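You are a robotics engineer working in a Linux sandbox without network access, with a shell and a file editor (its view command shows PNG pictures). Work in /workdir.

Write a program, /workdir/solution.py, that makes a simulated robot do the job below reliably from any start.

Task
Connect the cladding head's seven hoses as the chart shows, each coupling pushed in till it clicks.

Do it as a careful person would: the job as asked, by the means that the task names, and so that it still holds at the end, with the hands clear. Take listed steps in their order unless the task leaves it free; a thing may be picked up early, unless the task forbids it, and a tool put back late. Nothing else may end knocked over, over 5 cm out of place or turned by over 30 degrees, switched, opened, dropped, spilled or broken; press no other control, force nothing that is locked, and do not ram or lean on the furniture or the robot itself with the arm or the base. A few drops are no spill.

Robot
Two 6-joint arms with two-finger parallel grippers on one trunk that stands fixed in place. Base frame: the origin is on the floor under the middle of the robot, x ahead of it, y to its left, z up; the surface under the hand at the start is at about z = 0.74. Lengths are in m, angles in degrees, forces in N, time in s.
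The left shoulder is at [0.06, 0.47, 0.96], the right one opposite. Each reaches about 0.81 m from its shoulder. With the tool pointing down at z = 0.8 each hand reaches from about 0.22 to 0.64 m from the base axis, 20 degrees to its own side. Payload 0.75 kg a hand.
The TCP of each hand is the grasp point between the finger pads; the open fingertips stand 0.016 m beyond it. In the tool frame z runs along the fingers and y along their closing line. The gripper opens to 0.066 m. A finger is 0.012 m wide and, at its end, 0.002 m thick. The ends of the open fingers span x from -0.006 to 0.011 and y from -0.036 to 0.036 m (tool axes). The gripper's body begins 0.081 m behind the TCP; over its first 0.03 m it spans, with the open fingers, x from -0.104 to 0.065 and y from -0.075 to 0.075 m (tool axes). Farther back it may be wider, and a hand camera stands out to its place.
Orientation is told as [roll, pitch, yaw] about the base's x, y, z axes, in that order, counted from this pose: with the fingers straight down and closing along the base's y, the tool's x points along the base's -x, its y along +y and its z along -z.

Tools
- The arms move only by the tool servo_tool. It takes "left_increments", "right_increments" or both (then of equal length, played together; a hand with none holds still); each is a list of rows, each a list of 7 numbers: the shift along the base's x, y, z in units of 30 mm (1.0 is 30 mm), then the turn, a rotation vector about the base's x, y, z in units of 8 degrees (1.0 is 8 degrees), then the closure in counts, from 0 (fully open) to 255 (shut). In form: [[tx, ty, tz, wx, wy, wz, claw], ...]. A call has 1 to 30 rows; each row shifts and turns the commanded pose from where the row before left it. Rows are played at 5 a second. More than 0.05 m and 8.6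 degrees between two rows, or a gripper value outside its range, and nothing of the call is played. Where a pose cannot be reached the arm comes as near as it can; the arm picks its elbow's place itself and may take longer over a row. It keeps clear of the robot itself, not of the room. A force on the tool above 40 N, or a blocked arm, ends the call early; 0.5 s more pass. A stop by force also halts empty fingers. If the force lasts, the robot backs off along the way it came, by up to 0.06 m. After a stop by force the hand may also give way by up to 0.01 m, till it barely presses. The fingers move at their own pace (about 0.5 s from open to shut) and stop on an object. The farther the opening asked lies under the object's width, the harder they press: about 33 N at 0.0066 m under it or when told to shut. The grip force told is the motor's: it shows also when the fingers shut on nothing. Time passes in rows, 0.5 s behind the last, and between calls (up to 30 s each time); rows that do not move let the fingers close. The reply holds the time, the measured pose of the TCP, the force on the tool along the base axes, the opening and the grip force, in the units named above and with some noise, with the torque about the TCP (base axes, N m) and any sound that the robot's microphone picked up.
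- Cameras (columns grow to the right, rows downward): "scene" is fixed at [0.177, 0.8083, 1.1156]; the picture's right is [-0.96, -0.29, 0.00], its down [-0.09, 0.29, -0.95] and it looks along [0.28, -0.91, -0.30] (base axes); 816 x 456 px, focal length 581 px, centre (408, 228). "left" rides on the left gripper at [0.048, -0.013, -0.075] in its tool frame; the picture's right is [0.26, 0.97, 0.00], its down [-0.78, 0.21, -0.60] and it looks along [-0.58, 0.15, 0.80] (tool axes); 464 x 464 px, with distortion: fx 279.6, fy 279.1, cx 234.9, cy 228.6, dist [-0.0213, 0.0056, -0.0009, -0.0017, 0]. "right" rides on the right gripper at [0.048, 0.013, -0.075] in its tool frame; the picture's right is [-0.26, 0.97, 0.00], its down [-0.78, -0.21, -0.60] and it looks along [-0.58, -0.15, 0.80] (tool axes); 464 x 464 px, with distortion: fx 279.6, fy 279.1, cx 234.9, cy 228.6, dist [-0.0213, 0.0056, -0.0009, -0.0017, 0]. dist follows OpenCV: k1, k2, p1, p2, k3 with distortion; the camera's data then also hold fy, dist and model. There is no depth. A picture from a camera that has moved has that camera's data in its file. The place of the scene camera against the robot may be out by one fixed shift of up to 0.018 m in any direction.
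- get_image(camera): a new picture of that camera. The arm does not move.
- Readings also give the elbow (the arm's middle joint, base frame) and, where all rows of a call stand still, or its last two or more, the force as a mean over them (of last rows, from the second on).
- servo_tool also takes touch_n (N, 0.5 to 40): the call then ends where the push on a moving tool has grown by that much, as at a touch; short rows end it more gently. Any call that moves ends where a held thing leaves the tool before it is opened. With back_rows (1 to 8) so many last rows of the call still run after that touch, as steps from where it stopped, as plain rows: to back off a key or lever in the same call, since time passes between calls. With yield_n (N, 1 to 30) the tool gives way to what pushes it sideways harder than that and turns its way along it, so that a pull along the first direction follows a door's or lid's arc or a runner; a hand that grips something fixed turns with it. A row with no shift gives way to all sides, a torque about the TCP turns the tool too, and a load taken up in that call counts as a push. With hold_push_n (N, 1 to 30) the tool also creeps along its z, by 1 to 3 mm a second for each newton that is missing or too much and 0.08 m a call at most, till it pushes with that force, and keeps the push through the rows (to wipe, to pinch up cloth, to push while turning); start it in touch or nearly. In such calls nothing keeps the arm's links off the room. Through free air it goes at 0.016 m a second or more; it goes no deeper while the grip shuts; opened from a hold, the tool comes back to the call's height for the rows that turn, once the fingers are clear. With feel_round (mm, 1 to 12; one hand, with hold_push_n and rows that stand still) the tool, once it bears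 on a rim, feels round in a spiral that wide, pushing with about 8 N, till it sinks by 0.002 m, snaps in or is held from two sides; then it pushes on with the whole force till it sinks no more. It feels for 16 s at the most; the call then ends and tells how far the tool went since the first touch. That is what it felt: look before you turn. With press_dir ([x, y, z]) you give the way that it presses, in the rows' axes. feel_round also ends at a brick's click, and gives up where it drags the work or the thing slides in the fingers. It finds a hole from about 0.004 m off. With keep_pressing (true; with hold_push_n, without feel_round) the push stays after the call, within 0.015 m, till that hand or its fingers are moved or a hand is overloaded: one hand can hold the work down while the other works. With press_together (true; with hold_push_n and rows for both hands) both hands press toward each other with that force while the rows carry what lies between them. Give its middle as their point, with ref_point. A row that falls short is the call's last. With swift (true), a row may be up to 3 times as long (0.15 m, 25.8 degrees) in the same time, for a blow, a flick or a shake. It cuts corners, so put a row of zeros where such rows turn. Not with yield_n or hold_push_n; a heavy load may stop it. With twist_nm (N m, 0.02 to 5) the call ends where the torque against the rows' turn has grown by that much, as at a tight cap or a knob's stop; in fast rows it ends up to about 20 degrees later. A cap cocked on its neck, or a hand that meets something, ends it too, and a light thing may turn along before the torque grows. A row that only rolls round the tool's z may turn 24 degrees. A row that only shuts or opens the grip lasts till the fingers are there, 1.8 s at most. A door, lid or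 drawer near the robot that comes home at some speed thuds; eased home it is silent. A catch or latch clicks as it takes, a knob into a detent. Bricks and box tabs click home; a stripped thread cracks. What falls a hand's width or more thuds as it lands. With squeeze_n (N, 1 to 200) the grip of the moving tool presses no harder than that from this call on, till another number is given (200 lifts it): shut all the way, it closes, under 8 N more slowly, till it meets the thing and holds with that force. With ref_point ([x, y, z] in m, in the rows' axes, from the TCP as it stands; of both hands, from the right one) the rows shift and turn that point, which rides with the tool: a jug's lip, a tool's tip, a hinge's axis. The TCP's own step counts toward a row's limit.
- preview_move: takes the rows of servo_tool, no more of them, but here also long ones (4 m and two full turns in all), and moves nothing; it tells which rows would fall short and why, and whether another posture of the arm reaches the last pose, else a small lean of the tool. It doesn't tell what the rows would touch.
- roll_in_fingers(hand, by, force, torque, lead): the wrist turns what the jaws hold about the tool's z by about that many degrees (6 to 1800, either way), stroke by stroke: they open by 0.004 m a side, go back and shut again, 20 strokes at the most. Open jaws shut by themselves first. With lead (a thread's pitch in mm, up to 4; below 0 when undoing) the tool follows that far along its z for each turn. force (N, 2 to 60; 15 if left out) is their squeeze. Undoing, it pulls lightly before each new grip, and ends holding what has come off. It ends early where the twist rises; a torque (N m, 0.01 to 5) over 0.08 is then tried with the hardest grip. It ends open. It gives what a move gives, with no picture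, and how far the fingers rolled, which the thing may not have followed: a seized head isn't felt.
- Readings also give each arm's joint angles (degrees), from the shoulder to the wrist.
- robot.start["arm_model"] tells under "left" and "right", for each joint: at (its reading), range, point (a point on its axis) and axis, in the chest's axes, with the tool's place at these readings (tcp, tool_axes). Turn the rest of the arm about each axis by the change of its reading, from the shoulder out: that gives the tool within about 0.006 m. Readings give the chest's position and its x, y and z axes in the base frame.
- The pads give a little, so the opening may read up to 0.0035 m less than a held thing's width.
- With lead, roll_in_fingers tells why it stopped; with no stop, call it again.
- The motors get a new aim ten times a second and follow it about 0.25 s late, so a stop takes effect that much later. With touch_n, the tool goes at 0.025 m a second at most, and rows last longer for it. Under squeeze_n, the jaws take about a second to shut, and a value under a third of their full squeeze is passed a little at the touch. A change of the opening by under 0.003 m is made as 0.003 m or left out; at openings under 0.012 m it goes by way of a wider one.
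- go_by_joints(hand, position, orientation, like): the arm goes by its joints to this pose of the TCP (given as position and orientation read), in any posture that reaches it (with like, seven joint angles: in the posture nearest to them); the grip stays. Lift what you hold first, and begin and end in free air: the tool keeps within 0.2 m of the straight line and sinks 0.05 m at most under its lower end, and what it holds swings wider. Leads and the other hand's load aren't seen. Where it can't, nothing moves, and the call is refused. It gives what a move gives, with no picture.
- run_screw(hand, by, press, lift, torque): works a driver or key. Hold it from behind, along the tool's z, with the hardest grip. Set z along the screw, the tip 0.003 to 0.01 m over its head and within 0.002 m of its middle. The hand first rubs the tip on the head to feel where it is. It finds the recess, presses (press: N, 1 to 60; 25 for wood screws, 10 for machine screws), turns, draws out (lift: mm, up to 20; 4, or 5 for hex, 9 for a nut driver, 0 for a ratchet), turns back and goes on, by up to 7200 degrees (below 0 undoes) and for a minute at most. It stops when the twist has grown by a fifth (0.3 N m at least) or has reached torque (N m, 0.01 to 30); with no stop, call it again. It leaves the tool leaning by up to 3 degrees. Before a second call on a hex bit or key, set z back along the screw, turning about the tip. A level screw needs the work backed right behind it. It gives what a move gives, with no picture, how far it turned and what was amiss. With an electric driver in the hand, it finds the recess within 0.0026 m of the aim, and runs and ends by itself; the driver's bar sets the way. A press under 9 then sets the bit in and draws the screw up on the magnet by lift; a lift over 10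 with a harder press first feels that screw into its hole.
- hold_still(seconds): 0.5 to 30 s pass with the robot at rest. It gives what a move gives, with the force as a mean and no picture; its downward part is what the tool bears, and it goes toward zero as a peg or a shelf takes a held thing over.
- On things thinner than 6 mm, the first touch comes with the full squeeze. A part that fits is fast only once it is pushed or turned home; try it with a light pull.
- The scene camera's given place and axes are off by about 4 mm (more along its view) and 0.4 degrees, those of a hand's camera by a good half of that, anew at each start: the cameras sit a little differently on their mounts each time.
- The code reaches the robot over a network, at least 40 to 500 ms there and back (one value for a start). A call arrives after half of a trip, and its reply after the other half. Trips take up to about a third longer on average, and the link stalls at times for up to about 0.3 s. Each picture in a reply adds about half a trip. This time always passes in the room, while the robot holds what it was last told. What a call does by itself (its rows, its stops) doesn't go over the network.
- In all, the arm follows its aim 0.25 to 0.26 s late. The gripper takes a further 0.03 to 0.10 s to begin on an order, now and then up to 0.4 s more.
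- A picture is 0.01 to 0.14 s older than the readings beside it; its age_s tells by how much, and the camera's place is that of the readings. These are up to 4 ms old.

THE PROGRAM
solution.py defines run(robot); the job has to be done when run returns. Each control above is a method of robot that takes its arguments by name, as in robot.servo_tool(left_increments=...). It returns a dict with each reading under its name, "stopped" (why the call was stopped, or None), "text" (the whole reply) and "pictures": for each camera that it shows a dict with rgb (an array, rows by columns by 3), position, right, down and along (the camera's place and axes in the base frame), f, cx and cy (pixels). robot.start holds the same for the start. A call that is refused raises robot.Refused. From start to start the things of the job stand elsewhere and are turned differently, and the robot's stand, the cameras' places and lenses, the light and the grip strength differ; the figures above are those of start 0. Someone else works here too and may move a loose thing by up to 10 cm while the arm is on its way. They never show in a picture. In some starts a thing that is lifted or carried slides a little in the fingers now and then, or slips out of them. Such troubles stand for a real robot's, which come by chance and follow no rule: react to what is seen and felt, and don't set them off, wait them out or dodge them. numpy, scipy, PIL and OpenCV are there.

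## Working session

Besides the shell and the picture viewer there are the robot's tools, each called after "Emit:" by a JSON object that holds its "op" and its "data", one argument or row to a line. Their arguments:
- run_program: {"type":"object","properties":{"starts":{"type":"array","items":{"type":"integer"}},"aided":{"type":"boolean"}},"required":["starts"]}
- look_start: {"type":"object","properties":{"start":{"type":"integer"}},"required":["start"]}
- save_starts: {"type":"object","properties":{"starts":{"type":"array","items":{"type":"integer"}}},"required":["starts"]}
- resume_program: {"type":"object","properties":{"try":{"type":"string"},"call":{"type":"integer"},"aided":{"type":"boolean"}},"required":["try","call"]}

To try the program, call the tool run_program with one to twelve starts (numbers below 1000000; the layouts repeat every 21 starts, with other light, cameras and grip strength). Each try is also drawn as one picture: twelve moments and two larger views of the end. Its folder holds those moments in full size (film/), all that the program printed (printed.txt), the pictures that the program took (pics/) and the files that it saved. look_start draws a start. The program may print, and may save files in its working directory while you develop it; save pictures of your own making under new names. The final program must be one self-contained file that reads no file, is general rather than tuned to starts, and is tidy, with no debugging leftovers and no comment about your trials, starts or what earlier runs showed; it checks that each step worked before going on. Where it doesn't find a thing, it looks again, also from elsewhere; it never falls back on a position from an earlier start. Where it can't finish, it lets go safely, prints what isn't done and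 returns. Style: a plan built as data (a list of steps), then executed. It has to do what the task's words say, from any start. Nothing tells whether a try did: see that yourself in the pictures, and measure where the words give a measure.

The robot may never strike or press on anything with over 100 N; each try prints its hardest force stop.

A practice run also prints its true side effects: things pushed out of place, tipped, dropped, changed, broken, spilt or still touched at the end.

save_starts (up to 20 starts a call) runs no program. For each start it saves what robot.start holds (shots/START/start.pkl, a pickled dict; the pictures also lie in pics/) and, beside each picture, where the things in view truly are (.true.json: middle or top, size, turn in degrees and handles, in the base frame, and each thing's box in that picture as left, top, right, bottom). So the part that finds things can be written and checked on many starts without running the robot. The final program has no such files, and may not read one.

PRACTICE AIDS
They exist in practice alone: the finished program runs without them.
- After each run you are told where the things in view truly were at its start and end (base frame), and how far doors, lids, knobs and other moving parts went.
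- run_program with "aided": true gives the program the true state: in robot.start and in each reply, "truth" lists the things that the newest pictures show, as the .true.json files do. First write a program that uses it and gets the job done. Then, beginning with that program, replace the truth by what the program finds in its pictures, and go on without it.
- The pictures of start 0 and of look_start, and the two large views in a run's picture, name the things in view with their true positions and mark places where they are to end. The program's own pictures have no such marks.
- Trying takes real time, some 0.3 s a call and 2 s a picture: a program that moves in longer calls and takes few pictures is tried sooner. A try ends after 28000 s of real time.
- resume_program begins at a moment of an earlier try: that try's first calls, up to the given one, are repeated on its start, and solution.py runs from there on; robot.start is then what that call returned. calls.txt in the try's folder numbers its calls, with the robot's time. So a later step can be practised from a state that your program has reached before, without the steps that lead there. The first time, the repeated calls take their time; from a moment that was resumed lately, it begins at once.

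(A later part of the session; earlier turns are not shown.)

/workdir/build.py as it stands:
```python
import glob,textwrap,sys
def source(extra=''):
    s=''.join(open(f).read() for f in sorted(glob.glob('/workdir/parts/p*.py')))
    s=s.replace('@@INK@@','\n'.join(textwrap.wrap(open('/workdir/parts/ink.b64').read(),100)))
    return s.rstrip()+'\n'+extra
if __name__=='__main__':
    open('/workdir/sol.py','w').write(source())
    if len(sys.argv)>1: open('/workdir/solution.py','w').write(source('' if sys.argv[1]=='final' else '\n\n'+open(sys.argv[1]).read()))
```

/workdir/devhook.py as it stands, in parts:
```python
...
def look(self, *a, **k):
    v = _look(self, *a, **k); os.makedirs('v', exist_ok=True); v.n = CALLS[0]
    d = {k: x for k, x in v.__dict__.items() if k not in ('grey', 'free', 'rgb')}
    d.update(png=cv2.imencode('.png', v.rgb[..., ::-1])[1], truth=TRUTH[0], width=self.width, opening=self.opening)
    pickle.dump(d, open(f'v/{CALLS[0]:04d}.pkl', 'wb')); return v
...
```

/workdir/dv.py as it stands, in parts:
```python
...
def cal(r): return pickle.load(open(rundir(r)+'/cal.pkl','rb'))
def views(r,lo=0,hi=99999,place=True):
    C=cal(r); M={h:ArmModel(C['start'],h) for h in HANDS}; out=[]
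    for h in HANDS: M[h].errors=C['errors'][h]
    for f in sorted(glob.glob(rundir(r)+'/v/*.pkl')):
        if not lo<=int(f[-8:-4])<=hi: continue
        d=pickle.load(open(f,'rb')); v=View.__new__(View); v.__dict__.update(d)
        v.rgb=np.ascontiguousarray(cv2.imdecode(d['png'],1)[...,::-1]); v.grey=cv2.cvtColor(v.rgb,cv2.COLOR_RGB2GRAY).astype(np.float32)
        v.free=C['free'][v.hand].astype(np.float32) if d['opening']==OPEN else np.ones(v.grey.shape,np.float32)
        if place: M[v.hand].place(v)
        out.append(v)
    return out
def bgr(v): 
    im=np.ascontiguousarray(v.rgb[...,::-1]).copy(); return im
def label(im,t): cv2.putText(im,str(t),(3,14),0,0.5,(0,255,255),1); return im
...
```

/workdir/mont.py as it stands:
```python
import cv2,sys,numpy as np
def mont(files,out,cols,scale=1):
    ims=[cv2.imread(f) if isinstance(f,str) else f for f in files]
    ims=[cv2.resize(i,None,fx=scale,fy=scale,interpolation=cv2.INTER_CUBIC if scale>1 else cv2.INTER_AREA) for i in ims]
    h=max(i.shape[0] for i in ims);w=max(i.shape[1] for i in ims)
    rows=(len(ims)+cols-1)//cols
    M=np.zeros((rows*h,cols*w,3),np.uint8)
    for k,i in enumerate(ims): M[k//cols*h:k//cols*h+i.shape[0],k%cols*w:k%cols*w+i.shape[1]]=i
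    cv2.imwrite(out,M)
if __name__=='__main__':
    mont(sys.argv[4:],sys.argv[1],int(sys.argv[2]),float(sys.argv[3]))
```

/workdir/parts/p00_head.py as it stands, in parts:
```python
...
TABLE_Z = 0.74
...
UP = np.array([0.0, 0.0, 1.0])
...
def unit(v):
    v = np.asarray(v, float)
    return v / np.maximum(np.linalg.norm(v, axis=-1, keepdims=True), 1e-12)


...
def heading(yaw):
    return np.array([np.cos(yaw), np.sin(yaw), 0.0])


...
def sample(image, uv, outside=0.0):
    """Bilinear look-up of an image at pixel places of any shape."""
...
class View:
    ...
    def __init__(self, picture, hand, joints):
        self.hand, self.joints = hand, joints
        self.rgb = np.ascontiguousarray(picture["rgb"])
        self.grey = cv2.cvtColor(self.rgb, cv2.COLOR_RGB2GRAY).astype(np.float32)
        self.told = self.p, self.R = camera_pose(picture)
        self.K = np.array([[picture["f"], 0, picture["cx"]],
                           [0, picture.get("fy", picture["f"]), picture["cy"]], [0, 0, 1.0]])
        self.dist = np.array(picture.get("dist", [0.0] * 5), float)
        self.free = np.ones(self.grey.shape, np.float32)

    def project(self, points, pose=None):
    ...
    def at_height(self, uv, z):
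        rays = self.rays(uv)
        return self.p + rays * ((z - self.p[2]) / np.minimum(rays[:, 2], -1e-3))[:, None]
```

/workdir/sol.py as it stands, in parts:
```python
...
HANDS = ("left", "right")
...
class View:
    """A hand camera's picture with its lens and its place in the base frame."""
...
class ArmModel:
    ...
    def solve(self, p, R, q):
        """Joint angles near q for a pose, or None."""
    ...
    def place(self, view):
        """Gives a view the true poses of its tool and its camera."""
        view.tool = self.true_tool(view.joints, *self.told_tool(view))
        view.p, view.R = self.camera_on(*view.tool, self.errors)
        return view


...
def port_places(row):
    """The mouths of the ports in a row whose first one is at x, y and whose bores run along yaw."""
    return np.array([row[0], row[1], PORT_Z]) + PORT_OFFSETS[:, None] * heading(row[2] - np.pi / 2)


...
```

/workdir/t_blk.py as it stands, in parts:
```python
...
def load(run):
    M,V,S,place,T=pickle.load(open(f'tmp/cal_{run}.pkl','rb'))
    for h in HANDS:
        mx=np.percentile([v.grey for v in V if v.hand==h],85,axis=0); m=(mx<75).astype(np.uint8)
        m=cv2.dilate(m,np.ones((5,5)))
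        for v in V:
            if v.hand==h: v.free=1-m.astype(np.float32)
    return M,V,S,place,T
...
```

```bash
cd /workdir; for s in 21 20; do echo == $s; grep -E "p0|OFF|>>|back" runs/010_start$s/notes.txt | sed 's/lag \[[^]]*\]//' | cut -c1-330; done
```

```text
== 21
[48 54s 50r] p0 [-1.3  0.1 -0.3] F [-3.   1.1  0.3] w 0.0126  [0.2 0.  0.1]
[49 61s 57r]    >> stopped in row 5 (left hand): it sank and bears again, or is held from two sides; the commanded pose is now the measured one ['the left tool went since the first touch: [0.0056, 0.0003, -0.0012]', 'stopped in row 5 (left hand): it sank and bears again, or is held from two sides; the commanded pose is now the m
[49 61s 57r] OFF (0, 0) 10 [ 7.  -0.8 -2.7] F [-3.7  1.4  6.2] w 0.0126  [1.1 1.8 0.3]
[51 62s 59r] back [ 4.4  0.5 -2.4] F [ 6.9 -2.5 -1.1] w 0.0126  [ 0.1 -0.1 -0.3]
[58 66s 67r] p0 [-2.3 -0.6  0.3] F [-3.1  1.3 -0.1] w 0.0126  [ 0.1 -0.1 -0. ]
[59 77s 80r]    >> stopped in row 5 (left hand): it sank and bears again, or is held from two sides; the commanded pose is now the measured one ['the left tool went since the first touch: [0.0052, -0.0002, 0.0017]', 'stopped in row 5 (left hand): it sank and bears again, or is held from two sides; the commanded pose is now the m
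[59 77s 80r] OFF (2, 0) 10 [10.1 -2.3 -1.2] F [-1.8  0.5  6. ] w 0.0126  [ 0.8  2.6 -0. ]
[61 77s 81r] back [ 8.8 -1.4 -1.3] F [10.6 -5.1 -2.5] w 0.0126  [-0.1 -0.5 -0.5]
[69 83s 91r] p0 [-2.9 -1.2  0.3] F [-2.9  1.6 -0.3] w 0.0126  [-0.1 -0.  -0.1]
[70 92s 105r]    >> stopped in row 5 (left hand): it sank and bears again, or is held from two sides; the commanded pose is now the measured one ['the left tool went since the first touch: [0.0056, 0.0031, 0.0033]', 'stopped in row 5 (left hand): it sank and bears again, or is held from two sides; the commanded pose is now the m
[70 92s 105r] OFF (0, 2) 6 [6.7 0.4 1.2] F [ 0.2 -0.1  3.1] w 0.0126  [ 0.8  2.2 -1.1]
[72 92s 108r] back [ 5.2  0.1 -0.8] F [ 5.4 -2.9  0.1] w 0.0126  [-0.2 -0.3 -0.4]
[80 98s 119r] p0 [-2.7  0.6 -0.2] F [-2.7  0.6  1.3] w 0.0126  [0.1 0.1 0.3]
[81 116s 151r]    >> stopped in row 5 (left hand): it sank and bears again, or is held from two sides; the commanded pose is now the measured one ['the left tool went since the first touch: [0.0109, -0.0007, 0.0037]', 'stopped in row 5 (left hand): it sank and bears again, or is held from two sides; the commanded pose is now the
[81 116s 151r] OFF (0, -2) 10 [12.6 -1.   0.8] F [-3.   1.9  5.9] w 0.0126  [1.5 2.1 0.5]
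[83 117s 153r] back [11.9 -0.1  0.4] F [ 7.1 -2.5  1.4] w 0.0126  [-0.1 -0.2  0.2]
[91 122s 164r] p0 [-1.9 -0.8 -0.2] F [-2.3  1.5  0.6] w 0.0126  [ 0.2  0.2 -0.1]
[92 128s 174r]    >> stopped in row 5 (left hand): it sank and bears again, or is held from two sides; the commanded pose is now the measured one ['the left tool went since the first touch: [0.0055, 0.0026, 0.0015]', 'stopped in row 5 (left hand): it sank and bears again, or is held from two sides; the commanded pose is now the 
[92 128s 174r] OFF (-2, 1) 4 [ 9.6  2.  -0.9] F [-0.6  0.3  0.4] w 0.0126  [ 0.8  2.7 -0.3]
[94 129s 176r] back [ 8.7  1.7 -3.1] F [ 6.9 -2.  -1.8] w 0.0126  [ 0.2 -0.1  0. ]
[102 135s 187r] p0 [-1.1  0.2  0.2] F [-3.4  1.4  0.2] w 0.0126  [ 0.  -0.1  0.2]
[103 146s 203r]    >> stopped in row 5 (left hand): it sank and bears again, or is held from two sides; the commanded pose is now the measured one ['the left tool went since the first touch: [0.0058, -0.0004, 0.0009]', 'stopped in row 5 (left hand): it sank and bears again, or is held from two sides; the commanded pose is now th
[103 146s 203r] OFF (0, 0) 12 [14.6 -0.9 -0.7] F [-4.1  2.2  6.2] w 0.0126  [1.1 2.8 0.7]
[105 147s 205r] back [13.3 -0.4 -0.9] F [11.8 -1.8 -2.7] w 0.0126  [-0.2  0.   0.1]
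== 20
[48 56s 50r] p0 [-1.6 -0.6 -0.5] F [-2.1  0.5  0.8] w 0.0126  [ 0.  -0.1  0.2]
[49 73s 73r]    >> None ['the left tool went since the first touch: [0.0081, 0.0006, 0.0048]']
[49 73s 73r] OFF (0, 0) 10 [10.9  0.3  2.6] F [-14.6  -1.2  -4.9] w 0.0126  [ 2.8  3.3 -0.8]
[51 74s 75r] back [10.7  0.5 -0.5] F [ 2.4 -1.3  0.6] w 0.0126  [-0.4 -0.   0.1]
[60 81s 85r] p0 [-1.9 -1.   0.4] F [-1.   0.   0.7] w 0.0126  [-0.1  0.  -0.1]
[61 93s 104r]    >> stopped in row 5 (left hand): it sank and bears again, or is held from two sides; the commanded pose is now the measured one ['the left tool went since the first touch: [0.0099, -0.0008, 0.0028]', 'stopped in row 5 (left hand): it sank and bears again, or is held from two sides; the commanded pose is now the 
[61 93s 104r] OFF (2, 0) 10 [10.7 -2.8 -0.3] F [-1.1  0.8  3. ] w 0.0126  [0.2 2.2 1.5]
[63 94s 106r] back [ 9.9 -2.  -1.3] F [ 9.1 -2.5 -1.9] w 0.0126  [-0.2 -0.7  0.3]
[71 100s 116r] p0 [-1.8 -0.  -0.3] F [-1.9  0.1  0.3] w 0.0126  [-0.1 -0.   0.2]
[72 116s 139r]    >> stopped in row 5 (left hand): it sank and bears again, or is held from two sides; the commanded pose is now the measured one ['the left tool went since the first touch: [0.0065, -0.0006, 0.0043]', 'stopped in row 5 (left hand): it sank and bears again, or is held from two sides; the commanded pose is now the
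[72 116s 139r] OFF (0, 2) 6 [12.9 -0.7  1.5] F [-0.2 -0.1 -0.1] w 0.0126  [2.1 3.7 0.6]
[74 117s 141r] back [11.6  0.2 -1.1] F [ 6.9 -1.3 -1.5] w 0.0126  [ 0.4 -0.6 -0.1]
[82 123s 151r] p0 [-1.7 -0.5  0.7] F [-1.5  1.  -0.5] w 0.0126  [ 0.1 -0.2 -0.3]
[83 134s 168r]    >> stopped in row 5 (left hand): it sank and bears again, or is held from two sides; the commanded pose is now the measured one ['the left tool went since the first touch: [0.0101, 0.0009, 0.0076]', 'stopped in row 5 (left hand): it sank and bears again, or is held from two sides; the commanded pose is now the 
[83 134s 168r] OFF (0, -2) 10 [13.9 -0.7  5.2] F [-1.9  0.4  1.4] w 0.0126  [0.5 4.4 1.4]
[85 135s 170r] back [12.6  0.2  1.4] F [ 3.9 -0.9  1.2] w 0.0126  [-0.3 -0.6  0.4]
[93 140s 181r] p0 [-2.1  1.1 -0.3] F [-2.7  1.   0.4] w 0.0126  [-0.1 -0.1  0. ]
[94 159s 205r]    >> None ['the left tool went since the first touch: [0.0063, -0.0003, 0.0031]']
[94 159s 205r] OFF (-2, 1) 4 [15.2  2.1  0.5] F [-8.8  1.   2.8] w 0.0126  [0.4 3.  0.5]
[96 160s 207r] back [14.1  1.9 -1.3] F [ 9.  -0.6 -2.1] w 0.0126  [ 0.2 -0.6  0.6]
[104 165s 218r] p0 [-1.  -0.3  0.4] F [-2.8 -0.9  0.8] w 0.0126  [-0.2 -0.1  0.1]
[105 171s 225r]    >> stopped in row 5 (left hand): it sank and bears again, or is held from two sides; the commanded pose is now the measured one ['the left tool went since the first touch: [0.0056, 0.0, -0.0008]', 'stopped in row 5 (left hand): it sank and bears again, or is held from two sides; the commanded pose is now the m
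[105 171s 225r] OFF (0, 0) 12 [12.8  0.2 -1.9] F [-2.3  0.6  2.9] w 0.0126  [0.2 1.7 0.1]
[107 172s 227r] back [11.6  0.3 -1.8] F [ 9.6 -2.3 -3.1] w 0.0128  [ 0.1 -0.4  0.3]
```

```bash
cd /workdir
cat > parts/p40_couplings.py <<'E'
# ---------------------------------------------------------------- the couplings

COLOURS = ("white", "red", "green", "blue")
# A coupling's parts, from its tip backward, and the height of its axis when it lies on the bench.
NIPPLE_END, BODY_END, FERRULE_END = 0.0145, 0.043, 0.0495
NIPPLE_RADIUS, BODY_RADIUS = 0.0034, 0.0072
LYING_Z = 0.7475


def paints(view):
    """Maps of how brass, white, red, green and blue each pixel is, with the bench's grey as 1."""
    if view.paints is None:
        rgb = view.rgb.astype(np.float32)
        x, y = np.mgrid[0.24:0.53:0.004, -0.55:0.55:0.004]
        uv = view.project(np.stack([x, y, np.full_like(x, TABLE_Z)], -1))
        seen = sample(rgb, uv)[sample(view.free, uv) > 0.99]
        seen = seen if len(seen) > 100 else rgb[:140].reshape(-1, 3)
        seen = seen[seen.sum(1) > 0.3 * np.percentile(seen.sum(1), 90)]
        cast = np.median(seen / np.maximum(seen.mean(1, keepdims=True), 1), 0)
        r, g, b = np.moveaxis(rgb / (cast * np.median(seen.mean(1))), -1, 0)
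        brass = np.minimum(r, g) - b
        view.paints = {"brass": brass, "white": np.minimum(np.minimum(r, g), b),
                       "red": r - g - 0.7 * np.maximum(brass, 0), "green": g - np.maximum(r, b),
                       "blue": b - np.maximum(r, g), "light": np.maximum(np.maximum(r, g), b)}
    return view.paints


def shares(view):
    """Maps of how surely each pixel belongs to a nipple or to a hose of each colour."""
    maps = paints(view)
    light = maps["light"] + 0.1
    found = {name: np.clip((maps[name] / light - low) / (high - low), 0, 1)
             for name, low, high in (("brass", 0.1, 0.3), ("red", 0.15, 0.4), ("green", 0.1, 0.3), ("blue", 0.12, 0.35))}
    small = cv2.resize(maps["white"], None, fx=0.25, fy=0.25, interpolation=cv2.INTER_AREA)
    bench = ndimage.percentile_filter(np.where(view.free[2::4, 2::4] > 0, small, 1.0), 45, size=21)
    bench = cv2.resize(np.clip(bench, 0.6, 1.2), maps["white"].shape[::-1])
    found["white"] = np.clip((maps["white"] / bench - 1.1) / 0.25, 0, 1)
    return {name: (share * view.free).astype(np.float32) for name, share in found.items()}


@dataclass(eq=False)
class Coupling:
    colour: str
    tip: np.ndarray
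    axis: np.ndarray
    score: float = 0.0

    def at(self, behind):
        return self.tip - np.multiply.outer(behind, self.axis)

    def gap(self, other):
        """How far another coupling is from lying in this one's place."""
        return np.linalg.norm(self.at([0.007, 0.04]) - other.at([0.007, 0.04]), axis=1).max()


def spot_couplings(view, x_range=(0.15, 0.57)):
    """The couplings in one picture, taken to lie on the bench."""
    maps = shares(view)
    spots = np.argwhere(maps["brass"] > 0.6)[:, ::-1].astype(float)
    if not len(spots):
        return []
    spots = view.at_height(spots, LYING_Z)
    spots = spots[(spots[:, 0] > x_range[0]) & (spots[:, 0] < x_range[1]) & (np.linalg.norm(spots - view.p, axis=1) < 0.55)]
    spots = spots[np.unique(np.round(spots[:, :2] / 0.0015), axis=0, return_index=True)[1]]
    if not len(spots):
        return []
    yaws = np.radians(np.arange(0, 360, 7.5))
    ahead, aside = np.array([heading(yaw) for yaw in yaws]), np.array([heading(yaw + np.pi / 2) for yaw in yaws])

    def mean(name, behind, across):
        s, t = (grid.ravel() / 1000 for grid in np.meshgrid(behind, across))
        points = spots[:, None, None] + (0.006 - s)[:, None] * ahead[:, None] + t[:, None] * aside[:, None]
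        return sample(maps[name], view.project(points)).mean(-1)
    nipple = mean("brass", [2, 5, 8], [-1.5, 1.5]) - 0.5 * mean("brass", [-4, 17], [0]) - 0.5 * mean("brass", [4], [-5.5, 5.5])
    bodies = np.array([mean(name, [18, 24, 30, 36], [-5, 0, 5]) - 0.5 * mean(name, [20, 28, 36], [-10, 10]) for name in COLOURS])
    scores = np.sqrt(np.clip(nipple, 0, 1) * np.clip(bodies.max(0), 0, 1) ** 2) ** (2 / 3)
    found = []
    while scores.max() > 0.45:
        i, k = np.unravel_index(scores.argmax(), scores.shape)
        new = Coupling(COLOURS[bodies[:, i, k].argmax()], spots[i] + 0.006 * ahead[k], ahead[k], scores[i, k])
        found.append(new)
        offset = spots - spots[i]
        scores[(np.abs(offset @ ahead[k]) < 0.012) & (np.abs(offset @ aside[k]) < 0.0055)] = 0
        scores[np.linalg.norm(spots[:, None] - 0.022 * ahead - new.at(0.028), axis=-1) < 0.009] = 0
    return found


def outline(tip, axis, eye):
    """Points on a coupling's outline as seen from eye, the way outward at each, and which are the nipple's."""
    back = eye - (tip - 0.02 * axis)
    toward = unit(back - axis * (back @ axis))
    side = np.cross(axis, toward)
    points, outward, brass = [], [], []

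    def flank(stations, radius, nipple):
        for s, way in itertools.product(stations, (side, -side)):
            points.append(tip - s * axis + radius * way)
            outward.append(way)
            brass.append(nipple)

    def rim(s, radius, end, angles, nipple):
        face = (eye - tip + s * axis) @ axis * end
        for angle in np.radians(angles):
            points.append(tip - s * axis + radius * (np.sin(angle) * side - np.sign(face) * np.cos(angle) * toward))
            outward.append(end * np.cos(angle) * axis + np.sin(angle) * abs(face) / np.linalg.norm(back) * side * abs(back @ toward) / np.linalg.norm(back))
            brass.append(nipple)
    hidden = np.clip(-(back @ axis) / (back @ toward) * 0.004, 0, 0.008)
    flank(np.linspace(0.0015, NIPPLE_END - 0.003 - hidden, 4), PROFILE[0], True)
    rim(0.0, PROFILE[1], 1, [-45, -22, 0, 22, 45], True)
    flank([0.018, 0.022, 0.026], PROFILE[2], False)
    flank([0.031, 0.035, 0.039], PROFILE[3], False)
    rim(PROFILE[4], PROFILE[5], 1, [-50, -25, 0, 25, 50], False)
    rim(PROFILE[6], PROFILE[7], -1, [-58, -48, 48, 58], False)
    return np.array(points), unit(outward), np.array(brass)


PROFILE = np.array([0.0034, 0.003, 0.0073, 0.007, 0.015, 0.007, 0.0425, 0.0067])


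def edges(view, coupling, reach):
    """The edges in a picture next to a coupling's outline: pixel, way outward, and how clear each is."""
    points, outward, brass = outline(coupling.tip, coupling.axis, view.p)
    uv = view.project(points)
    normals = unit(view.project(points + 1e-4 * outward) - uv)
    span = max(2.5, reach * view.K[0, 0] / np.linalg.norm(coupling.tip - view.p))
    steps = np.arange(-np.ceil(span) - 1, np.ceil(span) + 1.1, 0.5)
    lines = uv[:, None] + steps[:, None] * normals[:, None]
    maps = paints(view)
    values = np.where(brass[:, None], sample(maps["brass"], lines), sample(maps[coupling.colour], lines))
    falls = -ndimage.gaussian_filter1d(values, 1.5, axis=1, order=1, mode="nearest") * 2
    best = np.clip((falls * np.exp(-0.7 * (steps / span) ** 2)).argmax(1), 1, len(steps) - 2)
    before, top, after = (falls[np.arange(len(uv)), best + k] for k in (-1, 0, 1))
    offsets = steps[best] + 0.5 * np.clip(0.5 * (before - after) / np.minimum(before - 2 * top + after, -1e-6), -1, 1)
    free = sample(view.free, lines[:, ::3]).min(1) > 0.99
    return uv + offsets[:, None] * normals, normals, np.clip(top / 0.08 - 0.25, 0, 1) * free, free


def fit_coupling(views, guess, prior, reaches=(0.004, 0.003, 0.002, 0.0012)):
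    """Fits a coupling's outline to pictures. prior(tip, axis) gives misfits that hold it where they tell little."""
    coupling = Coupling(guess.colour, guess.tip, guess.axis)
    for reach in reaches:
        found = [edges(view, coupling, reach) for view in views]
        side = unit(np.cross(UP, coupling.axis))
        ways = np.array([side, np.cross(coupling.axis, side)])

        def moved(x):
            axis = unit(coupling.axis + x[3:] @ ways / 25)
            return coupling.tip + x[:3] / 1000 + 0.02 * (axis - coupling.axis), axis

        def misses(x):
            return [((view.project(outline(*moved(x), view.p)[0]) - uv) * normals).sum(1)
                    for view, (uv, normals, _, _) in zip(views, found)]

        def misfits(x):
            return np.r_[np.concatenate(misses(x)), prior(*moved(x))]
        start = misfits(np.zeros(5))
        J = np.array([(misfits(0.05 * step) - start) / 0.05 for step in np.eye(5)]).T
        clear = np.concatenate([item[2] for item in found])
        x, slack = np.zeros(5), max(0.6, 500 * reach)
        for _ in range(6):
            left = (start + J @ x)[:len(clear)]
            weights = np.r_[clear / (1 + (left / slack) ** 2) ** 2, np.ones(len(start) - len(clear))]
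            x = -np.linalg.solve(J.T * weights @ J + 0.02 * np.eye(5), J.T * weights @ start)
        coupling = Coupling(guess.colour, *moved(x))
    seen = np.concatenate([item[3] for item in found])
    coupling.score = float((clear * (np.abs(left) < 1.3)).sum() / max(seen.sum(), 0.6 * len(found[0][3])))
    coupling.left = left * (clear > 0.5)
    return coupling


def lying(tip, axis):
    """How far a pose is from lying flat on the bench."""
    return np.array([(tip[2] - 0.028 * axis[2] - LYING_Z) / 0.0015, axis[2] / 0.04])


E
sed -i 's/        self.free = np.ones(self.grey.shape, np.float32)/&\n        self.paints = None/' parts/p00_head.py
sed -i 's/v=View.__new__(View); v.__dict__.update(d)/v=View.__new__(View); v.__dict__.update(d); v.paints=None/' dv.py
sed -i "s/if k not in ('grey', 'free', 'rgb')/if k not in ('grey', 'free', 'rgb', 'paints')/" devhook.py
cat >> dv.py <<'E'
COL={'white':(255,0,255),'red':(0,255,255),'green':(0,0,255),'blue':(0,255,0)}
def draw(im,v,c,scale=1,org=(0,0),col=None,r=1):
    for p in v.project(outline(c.tip,c.axis,v.p)[0]): cv2.circle(im,tuple(np.round(((p-org+0.5)*scale-0.5)*16).astype(int).tolist()),r*16,col or COL[c.colour],-1,cv2.LINE_AA,4)
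    return im
def crop(v,c,half=0.04,size=240):
    uv=v.project(c.at(0.022)); h=int(half*280/np.linalg.norm(c.tip-v.p)); o=np.round(uv-h).astype(int)
    big=cv2.copyMakeBorder(bgr(v),300,300,300,300,0); im=cv2.resize(big[o[1]+300:o[1]+300+2*h,o[0]+300:o[0]+300+2*h],(size,size),interpolation=cv2.INTER_CUBIC)
    return draw(im,v,c,size/(2*h),o)
E
python3 build.py; cat > t_c.py <<'E'
from dv import *
import time,sys
ims=[]
for r in ('009_start21','009_start5','009_start13'):
    V=views(r,0,34)
    for v in [V[i] for i in (0,3,7,10)]:
        t=time.time(); F=spot_couplings(v); t1=time.time(); G=[fit_coupling([v],c,lying) for c in F]; print(r,v.n,len(F),round(t1-t,2),round(time.time()-t1,2),[(c.colour[0],round(float(c.score),2),round(g.score,2)) for c,g in zip(F,G)])
        im=cv2.resize(bgr(v)[:300],None,fx=1.1,fy=1.1)
        for c in G: draw(im,v,c,1.1)
        ims.append(label(im,v.n))
mont(ims,'tmp/a.png',3)
E
python3 t_c.py
```

```text
009_start21 3 4 0.14 0.07 [('w', 0.99, 0.87), ('w', 0.96, 0.91), ('w', 0.92, 1.0), ('w', 0.9, 0.91)]
009_start21 9 6 0.12 0.1 [('g', 0.99, 0.78), ('g', 0.98, 0.88), ('w', 0.95, 0.86), ('w', 0.93, 0.97), ('w', 0.9, 0.75), ('w', 0.9, 0.76)]
009_start21 18 6 0.14 0.1 [('r', 1.0, 0.88), ('r', 0.99, 0.88), ('b', 0.95, 0.83), ('w', 0.91, 0.8), ('w', 0.9, 0.77), ('b', 0.6, 0.89)]
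009_start21 24 9 0.18 0.14 [('w', 1.0, 0.82), ('b', 0.97, 0.84), ('b', 0.97, 0.72), ('w', 0.97, 0.85), ('w', 0.94, 0.83), ('w', 0.9, 0.58), ('r', 0.83, 0.71), ('r', 0.78, 0.79), ('g', 0.54, 0.77)]
009_start5 3 3 0.08 0.04 [('w', 0.97, 0.94), ('w', 0.96, 0.91), ('w', 0.85, 0.99)]
009_start5 9 5 0.09 0.07 [('g', 1.0, 0.85), ('g', 1.0, 0.93), ('w', 0.98, 0.95), ('w', 0.97, 0.93), ('w', 0.92, 0.94)]
009_start5 18 7 0.1 0.12 [('r', 1.0, 0.91), ('r', 1.0, 0.88), ('w', 0.99, 0.85), ('w', 0.98, 0.91), ('b', 0.98, 0.85), ('w', 0.92, 0.73), ('b', 0.9, 0.91)]
009_start5 24 9 0.18 0.17 [('w', 0.96, 0.85), ('w', 0.95, 0.77), ('w', 0.92, 0.85), ('b', 0.88, 0.81), ('g', 0.86, 0.94), ('w', 0.86, 0.58), ('b', 0.85, 0.74), ('r', 0.81, 0.9), ('r', 0.79, 0.9)]
009_start13 3 4 0.11 0.07 [('w', 0.96, 0.88), ('w', 0.95, 0.91), ('w', 0.95, 0.91), ('g', 0.8, 0.99)]
009_start13 9 4 0.11 0.06 [('w', 1.0, 0.97), ('w', 0.97, 0.88), ('w', 0.96, 0.97), ('w', 0.9, 0.85)]
009_start13 18 6 0.11 0.11 [('w', 0.98, 0.73), ('w', 0.96, 0.77), ('r', 0.94, 0.86), ('b', 0.81, 0.7), ('r', 0.71, 0.82), ('b', 0.69, 0.67)]
009_start13 24 8 0.12 0.14 [('w', 0.96, 0.76), ('w', 0.94, 0.77), ('w', 0.92, 0.73), ('w', 0.85, 0.67), ('b', 0.81, 0.65), ('b', 0.75, 0.76), ('r', 0.73, 0.83), ('g', 0.57, 0.25)]
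```

View /workdir/tmp/a.png

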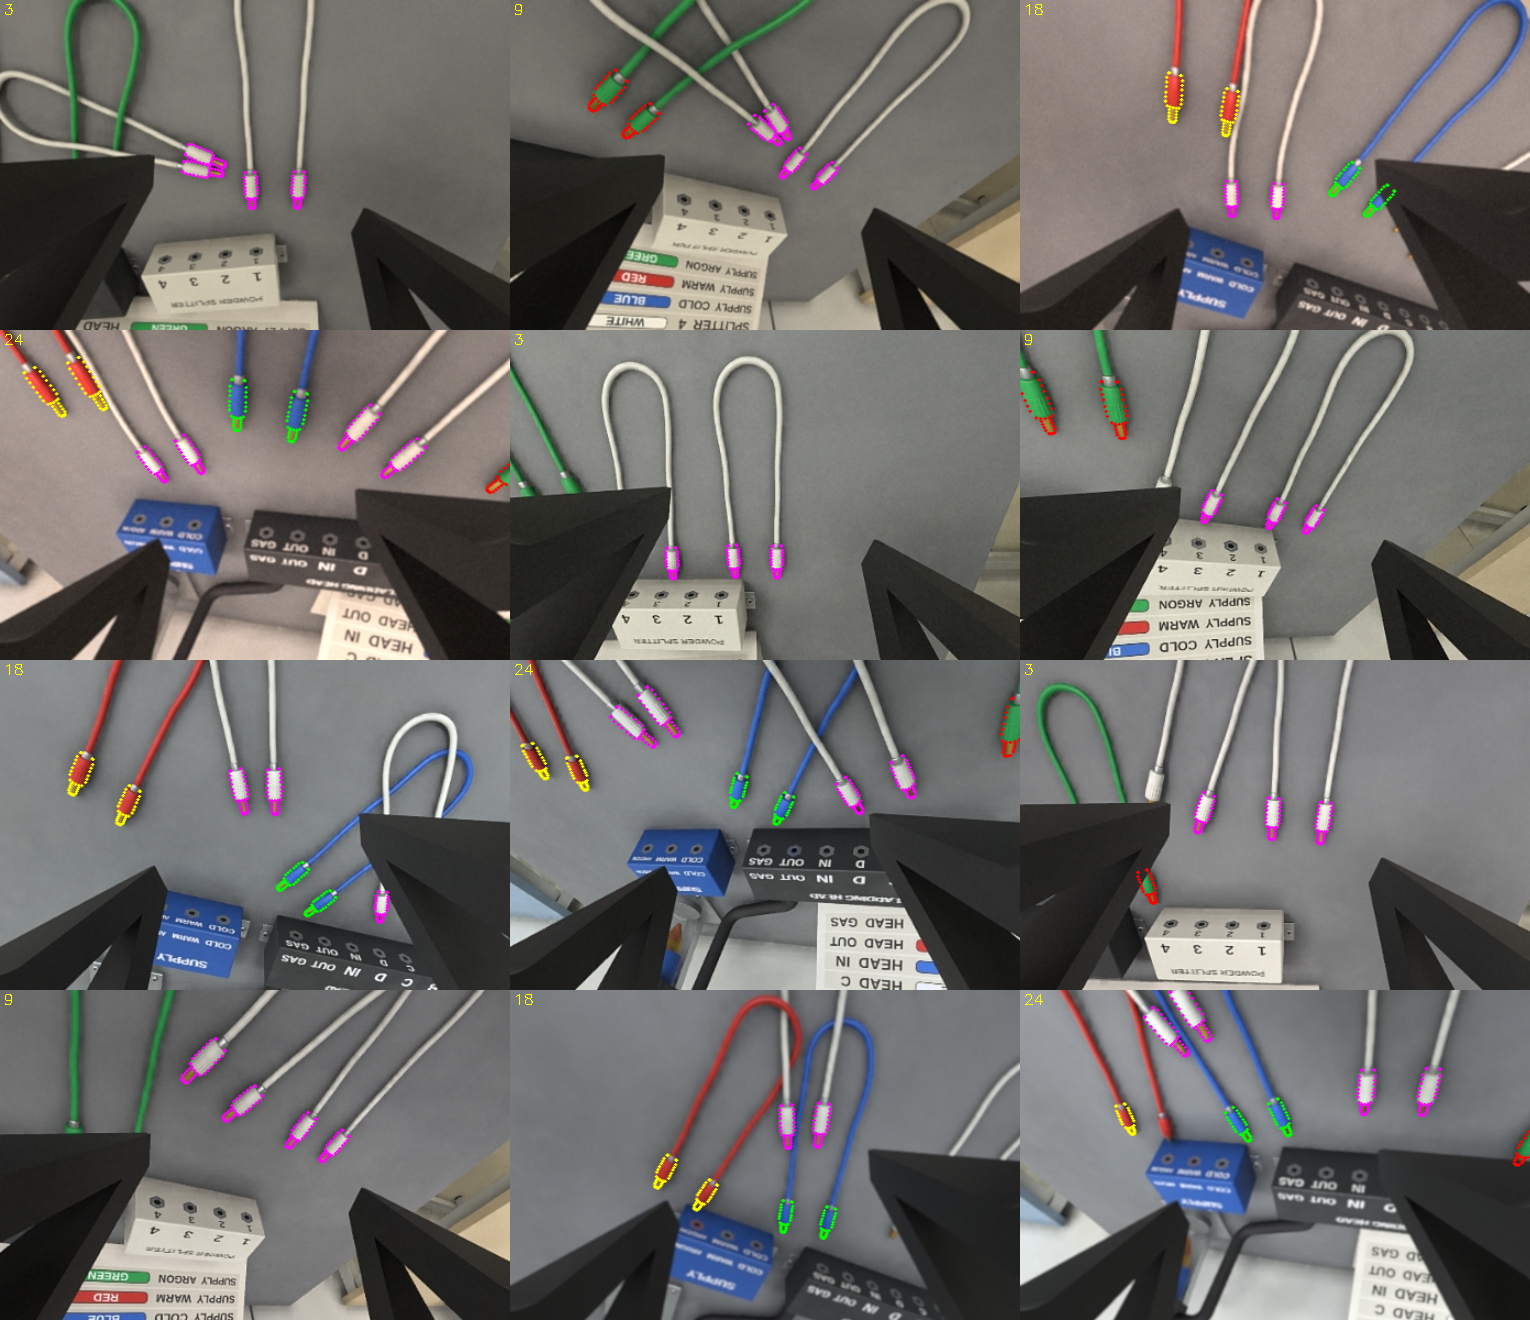

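```bash
cd /workdir; cat > t_c2.py <<'E'
from dv import *
import sol
data=[]
for r in ('009_start21','009_start5','009_start13','009_start20','008'):
    V=views(r,0,34); F=[(v,c) for v in V for c in spot_couplings(v) if c.score>0.8]; used=set()
    for i,(v,c) in enumerate(F):
        if i in used: continue
        G=[j for j,(w,d) in enumerate(F) if d.gap(c)<0.008]; used|=set(G); W=[F[j][0] for j in G]; W=[w for w in W if np.linalg.norm(w.p-c.tip)<0.3]
        if len(W)>=3: data.append((W,c))
print(len(data))
loose=lambda t,a:lying(t,a)*0.05
for it in range(3):
    fits=[fit_coupling(W,c,loose) for W,c in data]; E=[[edges(v,f,0.0012) for v in W] for (W,c),f in zip(data,fits)]
    rows=[];rhs=[]
    for (W,c),f,e in zip(data,fits,E):
        side=unit(np.cross(UP,f.axis)); ways=np.array([side,np.cross(f.axis,side)]); P0=sol.PROFILE.copy()
        def m(x):
            sol.PROFILE[:]=P0+x[5:]/1000; a=unit(f.axis+x[3:5]@ways/25)
            o=np.concatenate([((v.project(outline(f.tip+x[:3]/1000,a,v.p)[0])-uv)*n).sum(1) for v,(uv,n,_,_) in zip(W,e)]); sol.PROFILE[:]=P0; return o
        r0=m(np.zeros(13)); J=np.array([(m(s*0.05)-r0)/0.05 for s in np.eye(13)]).T; w=np.sqrt(np.concatenate([k[2] for k in e]))/(1+(r0/0.8)**2)
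        J*=w[:,None]; r0=r0*w; Q=np.eye(len(r0))-J[:,:5]@np.linalg.pinv(J[:,:5]); rows.append(Q@J[:,5:]); rhs.append(Q@r0)
    A=np.vstack(rows); b=np.concatenate(rhs); sol.PROFILE[:]+=-np.linalg.solve(A.T@A+1*np.eye(8),A.T@b)/1000
    print((sol.PROFILE*1000).round(2),'score',np.mean([f.score for f in fits]).round(3))
for col in COLOURS:
    Z=np.array([[f.tip[2]-0.028*f.axis[2],np.degrees(f.axis[2]),f.score] for f in fits if f.colour==col]); print(col,len(Z),np.median(Z,0),Z.std(0))
    L=np.concatenate([f.left.reshape(-1,34) for f in fits if f.colour==col]); print('  ',L.mean(0).round(1))
E
python3 t_c2.py
```

```text
24
[ 3.2   2.51  7.27  6.95 14.39  6.64 41.72  6.71] score 0.877
[ 3.13  2.25  7.27  6.94 14.03  6.41 41.43  6.6 ] score 0.925
[ 3.1   2.16  7.27  6.94 13.8   6.25 41.28  6.55] score 0.935
white 19 [ 0.7472 -0.7565  0.9568] [0.0004 1.7016 0.0583]
   [ 0.2  0.3  0.1  0.1  0.1  0.1 -0.   0.   0.2  0.2  0.3  0.3  0.2  0.   0.   0.   0.1  0.   0.1  0.   0.1  0.   0.   0.   0.1  0.   0.2  0.1  0.1  0.   0.3  0.3  0.2  0.3]
red 0 nan nan
numpy/_core/fromnumeric.py:3860: RuntimeWarning: Mean of empty slice.
  return _methods._mean(a, axis=axis, dtype=dtype,
numpy/_core/_methods.py:144: RuntimeWarning: invalid value encountered in scalar divide
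  ret = ret.dtype.type(ret / rcount)
numpy/_core/_methods.py:222: RuntimeWarning: Degrees of freedom <= 0 for slice
  ret = _var(a, axis=axis, dtype=dtype, out=out, ddof=ddof,
numpy/_core/_methods.py:180: RuntimeWarning: invalid value encountered in divide
  arrmean = um.true_divide(arrmean, div, out=arrmean,
numpy/_core/_methods.py:214: RuntimeWarning: invalid value encountered in scalar divide
  ret = ret.dtype.type(ret / rcount)
Traceback (most recent call last):
  File "/workdir/t_c2.py", line 26, in <module>
    L=np.concatenate([f.left.reshape(-1,34) for f in fits if f.colour==col]); print('  ',L.mean(0).round(1))
ValueError: need at least one array to concatenate
```

```bash
cd /workdir; sed -i 's/^PROFILE = .*/PROFILE = np.array([0.0031, 0.0023, 0.0073, 0.007, 0.014, 0.0064, 0.0415, 0.0066])/; s/^LYING_Z = .*/LYING_Z = 0.7472/; s/= 0.0145, 0.043, 0.0495/= 0.014, 0.042, 0.0485/' parts/p40_couplings.py; python3 build.py; cat > t_c3.py <<'E'
from dv import *
ims=[]
for s in (21,5,20,13):
    r=f'009_start{s}'; V=views(r,34,156); C=cal(r); port=port_places(C['row'])[0]; a=heading(C['row'][2])
    c=min(spot_couplings(V[0]),key=lambda c:np.linalg.norm(c.tip-V[0].tool[0])); c=fit_coupling([V[0]],c,lying)
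    v=V[1]; p,R=v.tool; ax=unit(np.cross(R[:,1],UP)); t=c.tip-R[:,1]*((c.tip-p)@R[:,1])
    g=fit_coupling([v],Coupling('white',t,ax),lambda t,a:np.r_[lying(t,a)*5]); ref=R.T@(g.tip-p),R.T@g.axis; print(s,'ref',ref[0]*1000,ref[1],round(g.score,2),'table',((g.tip-c.tip)*1000).round(1)); ims.append(crop(v,g,0.028,190))
    cur=ref
    for k,v in enumerate(V[2:]):
        p,R=v.tool
        def prior(t,a,p=p,R=R):
            t,a=R.T@(t-p),R.T@a; d=(t-0.03*a)-(ref[0]-0.03*ref[1]); n=np.cross(ref[1],[0,1,0])
            return np.array([d@ref[1]/0.002,d@n/0.001,d[1]/0.0001,(a-ref[1])[1]/0.004,(a@n)/0.08])
        g=fit_coupling([v],Coupling('white',p+R@ref[0],R@ref[1]),prior); t,ax=R.T@(g.tip-p),R.T@g.axis; n=np.cross(ref[1],[0,1,0])
        d=(t-0.03*ax)-(ref[0]-0.03*ref[1])
        print('  ',v.n,'slide',(np.array([d@ref[1],d@n])*1000).round(1),'pitch',np.degrees(ax@n).round(1),'tip-port',((g.tip-port)*1000).round(1),round(g.score,2))
        if k in (1,2,3,5,7,11,14): ims.append(label(crop(v,g,0.028,190),v.n))
mont(ims,'tmp/a.png',8)
E
python3 t_c3.py
```

```text
21 ref [-31.2414  -0.1996  21.1483] [-0.9675 -0.0024  0.2529] 0.75 table [ 0.3 -0.9  0.5]
   42 slide [ 0.1 -0.1] pitch 0.4 tip-port [-42.9  55.4  22. ] 0.57
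   72 slide [-0.1  0. ] pitch 0.7 tip-port [-3.   2.2 -0.4] 0.54
   77 slide [-0.1  0. ] pitch 0.8 tip-port [ 0.6  0.4 -1.4] 0.53
   83 slide [-0.1  0. ] pitch 0.9 tip-port [-3.8 -2.2  2.4] 0.53
   91 slide [-0.2 -0.1] pitch -0.8 tip-port [ 9.  -0.6  1.1] 0.3
   99 slide [-0.2 -0.1] pitch 0.4 tip-port [-2.9  0.3 -1.4] 0.52
   105 slide [-0.3  0. ] pitch 0.4 tip-port [ 0.7 -1.7 -2.8] 0.5
   111 slide [-0.4  0. ] pitch 1.3 tip-port [-3.3 -3.2  1. ] 0.52
   116 slide [-0.4  0.1] pitch 1.1 tip-port [ 0.3 -3.1 -1.4] 0.48
   122 slide [-0.4  0. ] pitch 1.6 tip-port [-2.7  0.5  3.4] 0.51
   129 slide [-0.5 -0.3] pitch -2.6 tip-port [ 7.6 -0.6  1. ] 0.35
   137 slide [-0.5 -0.2] pitch -1.9 tip-port [-4.3 -1.  -4. ] 0.51
   142 slide [-0.5 -0.2] pitch -1.7 tip-port [ 0.4 -0.1 -5.6] 0.49
   148 slide [-0.5 -0.2] pitch -1.6 tip-port [-3.4 -0.  -1.6] 0.51
   154 slide [-0.6 -0.2] pitch -0.3 tip-port [ 0.6 -1.9 -3.5] 0.49
5 ref [-29.1489   0.2447  22.2658] [-0.9679 -0.0029  0.2514] 0.75 table [ 1.7 -1.3 -0.2]
   42 slide [-0.3 -0.1] pitch 1.5 tip-port [-11.   67.9  18.3] 0.66
   72 slide [-0.4  0.1] pitch 1.4 tip-port [-3.5  1.2 -0.9] 0.62
   79 slide [-0.5  0.2] pitch 2.5 tip-port [ 8.8 -0.1  1.5] 0.41
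   87 slide [0.1 0.5] pitch 7.9 tip-port [-4.4 -1.3  5.8] 0.64
   93 slide [0.  0.6] pitch 8.3 tip-port [ 1.5 -0.6  4.2] 0.7
   99 slide [-0.   0.6] pitch 8.8 tip-port [-3.  -0.5  3.3] 0.75
   107 slide [-0.2  0.4] pitch 5.3 tip-port [ 8.4 -0.1  1.1] 0.44
   115 slide [0.1 0.4] pitch 7.6 tip-port [-2.7 -2.7  4. ] 0.75
   120 slide [-0.1  0.5] pitch 7.3 tip-port [ 1.2 -3.8  2.9] 0.69
   126 slide [-0.2  0.6] pitch 8.2 tip-port [-3.7 -1.4  5.9] 0.77
   131 slide [-0.2  0.5] pitch 8.0 tip-port [ 1.5 -1.   5.4] 0.72
   137 slide [-0.2  0.6] pitch 9.2 tip-port [-2.6 -1.   3.1] 0.74
   143 slide [-0.3  0.2] pitch 3.3 tip-port [ 5.8 -0.2 -1.4] 0.52
   150 slide [-0.1  0.7] pitch 10.1 tip-port [-3.9 -2.2  6.3] 0.76
   156 slide [-0.1  0.7] pitch 10.0 tip-port [ 1.4 -0.1  3.8] 0.68
20 ref [-34.6989   0.0804  20.2804] [-0.969  -0.0033  0.247 ] 0.75 table [ 0.2 -3.3  0.6]
   42 slide [-0.1 -0.1] pitch 0.4 tip-port [-110.5   40.1   24.8] 0.57
   72 slide [-0.  -0.1] pitch 1.1 tip-port [-2.   1.3  0.3] 0.58
   79 slide [0.  0.1] pitch 0.3 tip-port [8.4 0.5 0.4] 0.37
   86 slide [1.1 0.1] pitch 3.4 tip-port [-1.4  0.7  2.3] 0.48
   91 slide [0.  0.6] pitch 6.5 tip-port [ 1.1 -0.   2.7] 0.56
   97 slide [0.1 0.7] pitch 8.6 tip-port [-3.   0.4  3.8] 0.57
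   104 slide [-0.3  0.1] pitch 2.1 tip-port [8.  0.2 0.9] 0.4
   112 slide [0.3 0.3] pitch 5.0 tip-port [-1.1 -3.   2.8] 0.6
   117 slide [-0.3  0.6] pitch 6.2 tip-port [ 0.5 -2.6  0.3] 0.56
   123 slide [-0.3  0.7] pitch 8.0 tip-port [-2.4 -0.6  6.7] 0.65
   128 slide [0.5 0.5] pitch 5.9 tip-port [1.7 0.  3.7] 0.39
   134 slide [0.1 0.5] pitch 8.8 tip-port [-2.3 -0.1  2.3] 0.57
   142 slide [0.2 0.3] pitch 1.5 tip-port [ 9.1  0.1 -0.7] 0.36
   150 slide [1.  0.3] pitch 8.1 tip-port [-1.5  1.5  4.9] 0.61
13 ref [-30.1055   0.0133  21.2708] [-0.9663  0.005   0.2575] 0.79 table [ 0.9 -0.1  0.6]
   42 slide [ 0.  -0.1] pitch 0.6 tip-port [-101.6   64.7   20.4] 0.6
   72 slide [ 0.1 -0.2] pitch 0.7 tip-port [-2.3  0.1 -0. ] 0.62
   77 slide [ 0.1 -0.1] pitch 0.8 tip-port [ 0.6  2.3 -2.2] 0.64
   83 slide [-0.  -0.1] pitch 0.7 tip-port [-1.3 -1.3  2.6] 0.59
   90 slide [-0.1 -0. ] pitch 0.3 tip-port [8.3 0.5 0.7] 0.4
   97 slide [ 0.1 -0.2] pitch 1.4 tip-port [-3.3 -0.3 -2.1] 0.64
   104 slide [-0.2  0.3] pitch 3.8 tip-port [7.6 0.9 0.6] 0.46
   112 slide [0.6 0.7] pitch 8.3 tip-port [-1.2 -3.6  4.5] 0.67
   117 slide [0.5 0.9] pitch 8.5 tip-port [ 0.3 -3.7  4.1] 0.68
   123 slide [0.4 1. ] pitch 10.2 tip-port [-2.7  0.1  9.1] 0.71
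   128 slide [0.5 0.9] pitch 10.6 tip-port [ 0.4 -0.2  7. ] 0.69
   134 slide [0.3 1. ] pitch 11.6 tip-port [-3.4 -0.5  4.3] 0.74
   139 slide [0.2 1.2] pitch 11.2 tip-port [1.2 0.2 2.5] 0.69
   145 slide [0.4 1. ] pitch 12.0 tip-port [-2.3  0.7  6.9] 0.73
   151 slide [0.2 1.2] pitch 11.8 tip-port [0.8 0.5 5.4] 0.71
   154 slide [1.5 0.5] pitch 1.9 tip-port [ 2.7 -2.5 -0.2] 0.03
```

View /workdir/tmp/a.png

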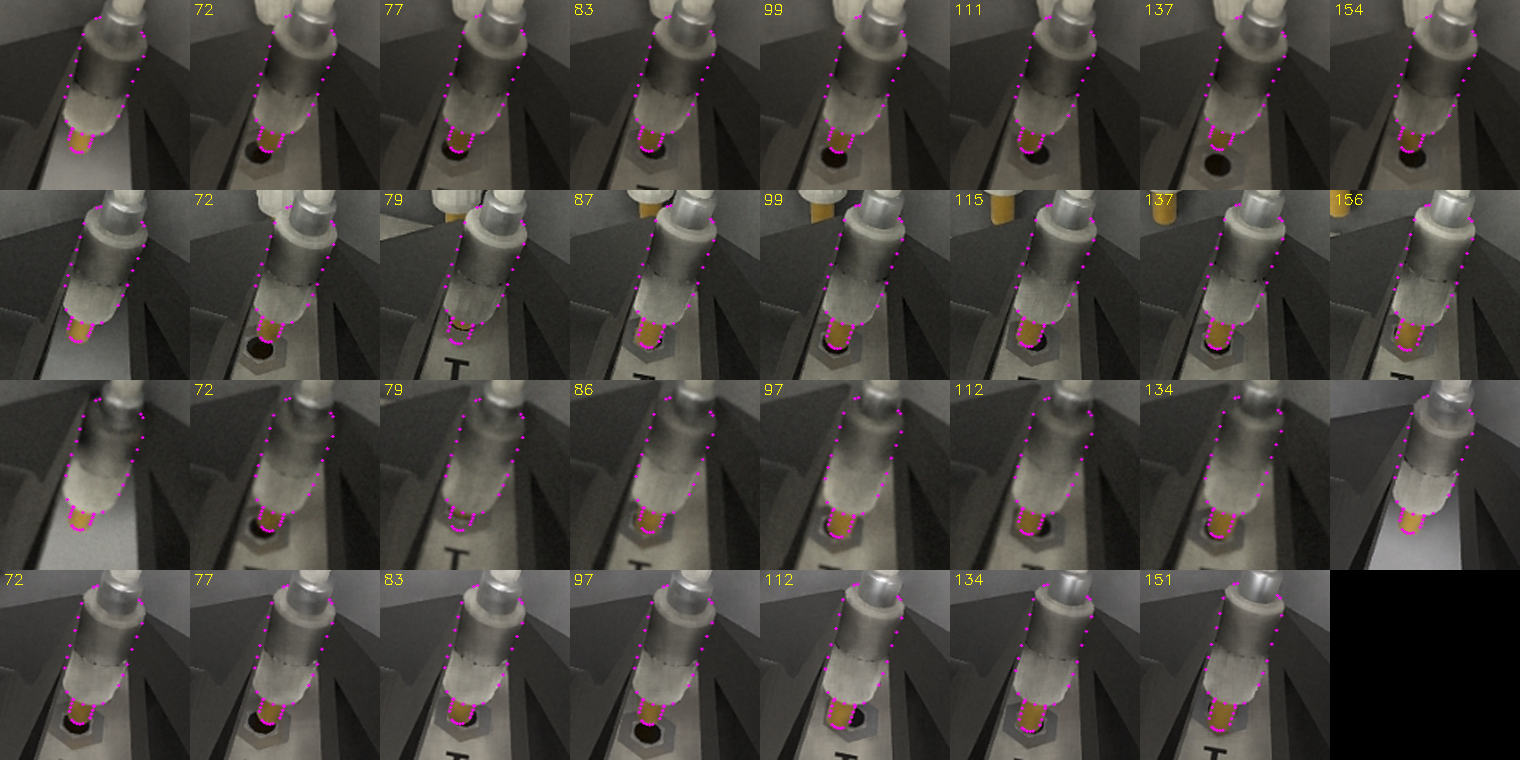

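```bash
cd /workdir; cat >> dv.py <<'E'
def topview(V,xs=(0.62,0.1),ys=(0.75,-0.75),px=0.002,z=0.744,power=4):
    y,x=np.meshgrid(np.arange(*ys,-px),np.arange(*xs,-px)); X=np.stack([x,y,0*x+z],-1); A=0;B=0
    for v in V:
        uv=v.project(X); d=np.linalg.norm(X-v.p,axis=-1); c=np.clip((v.p-X)@UP/d,0,1)
        w=(sample(v.free,uv)>0.99)*(c/d**2)**power; A=A+sample(v.rgb.astype(np.float32),uv)*w[...,None]; B=B+w
    return np.ascontiguousarray((A/(B[...,None]+1e-20))[...,::-1]).astype(np.uint8)
E
python3 -c "
from dv import *
ims=[]
for s in (0,4,9,17,2,10,84,210):
    st=pickle.load(open(f'shots/{s}/start.pkl','rb')); V=[View(st['pictures'][h],h,None) for h in HANDS]
    for v in V: v.free=(v.grey>45).astype(np.float32)
    sc=View(st['pictures']['scene'],'s',None)
    im=topview(V+[sc],(0.7,0.0),(0.9,-0.9),0.0025,0.74,2)
    for x in (0.2,): cv2.line(im,(0,int((0.7-x)/0.0025)),(720,int((0.7-x)/0.0025)),(0,0,255))
    for y in (0.6,0,-0.6): cv2.line(im,(int((0.9-y)/0.0025),0),(int((0.9-y)/0.0025),280),(0,0,255))
    ims.append(label(im,s))
mont(ims,'tmp/a.png',2)
"
```

```text
(no output)
```

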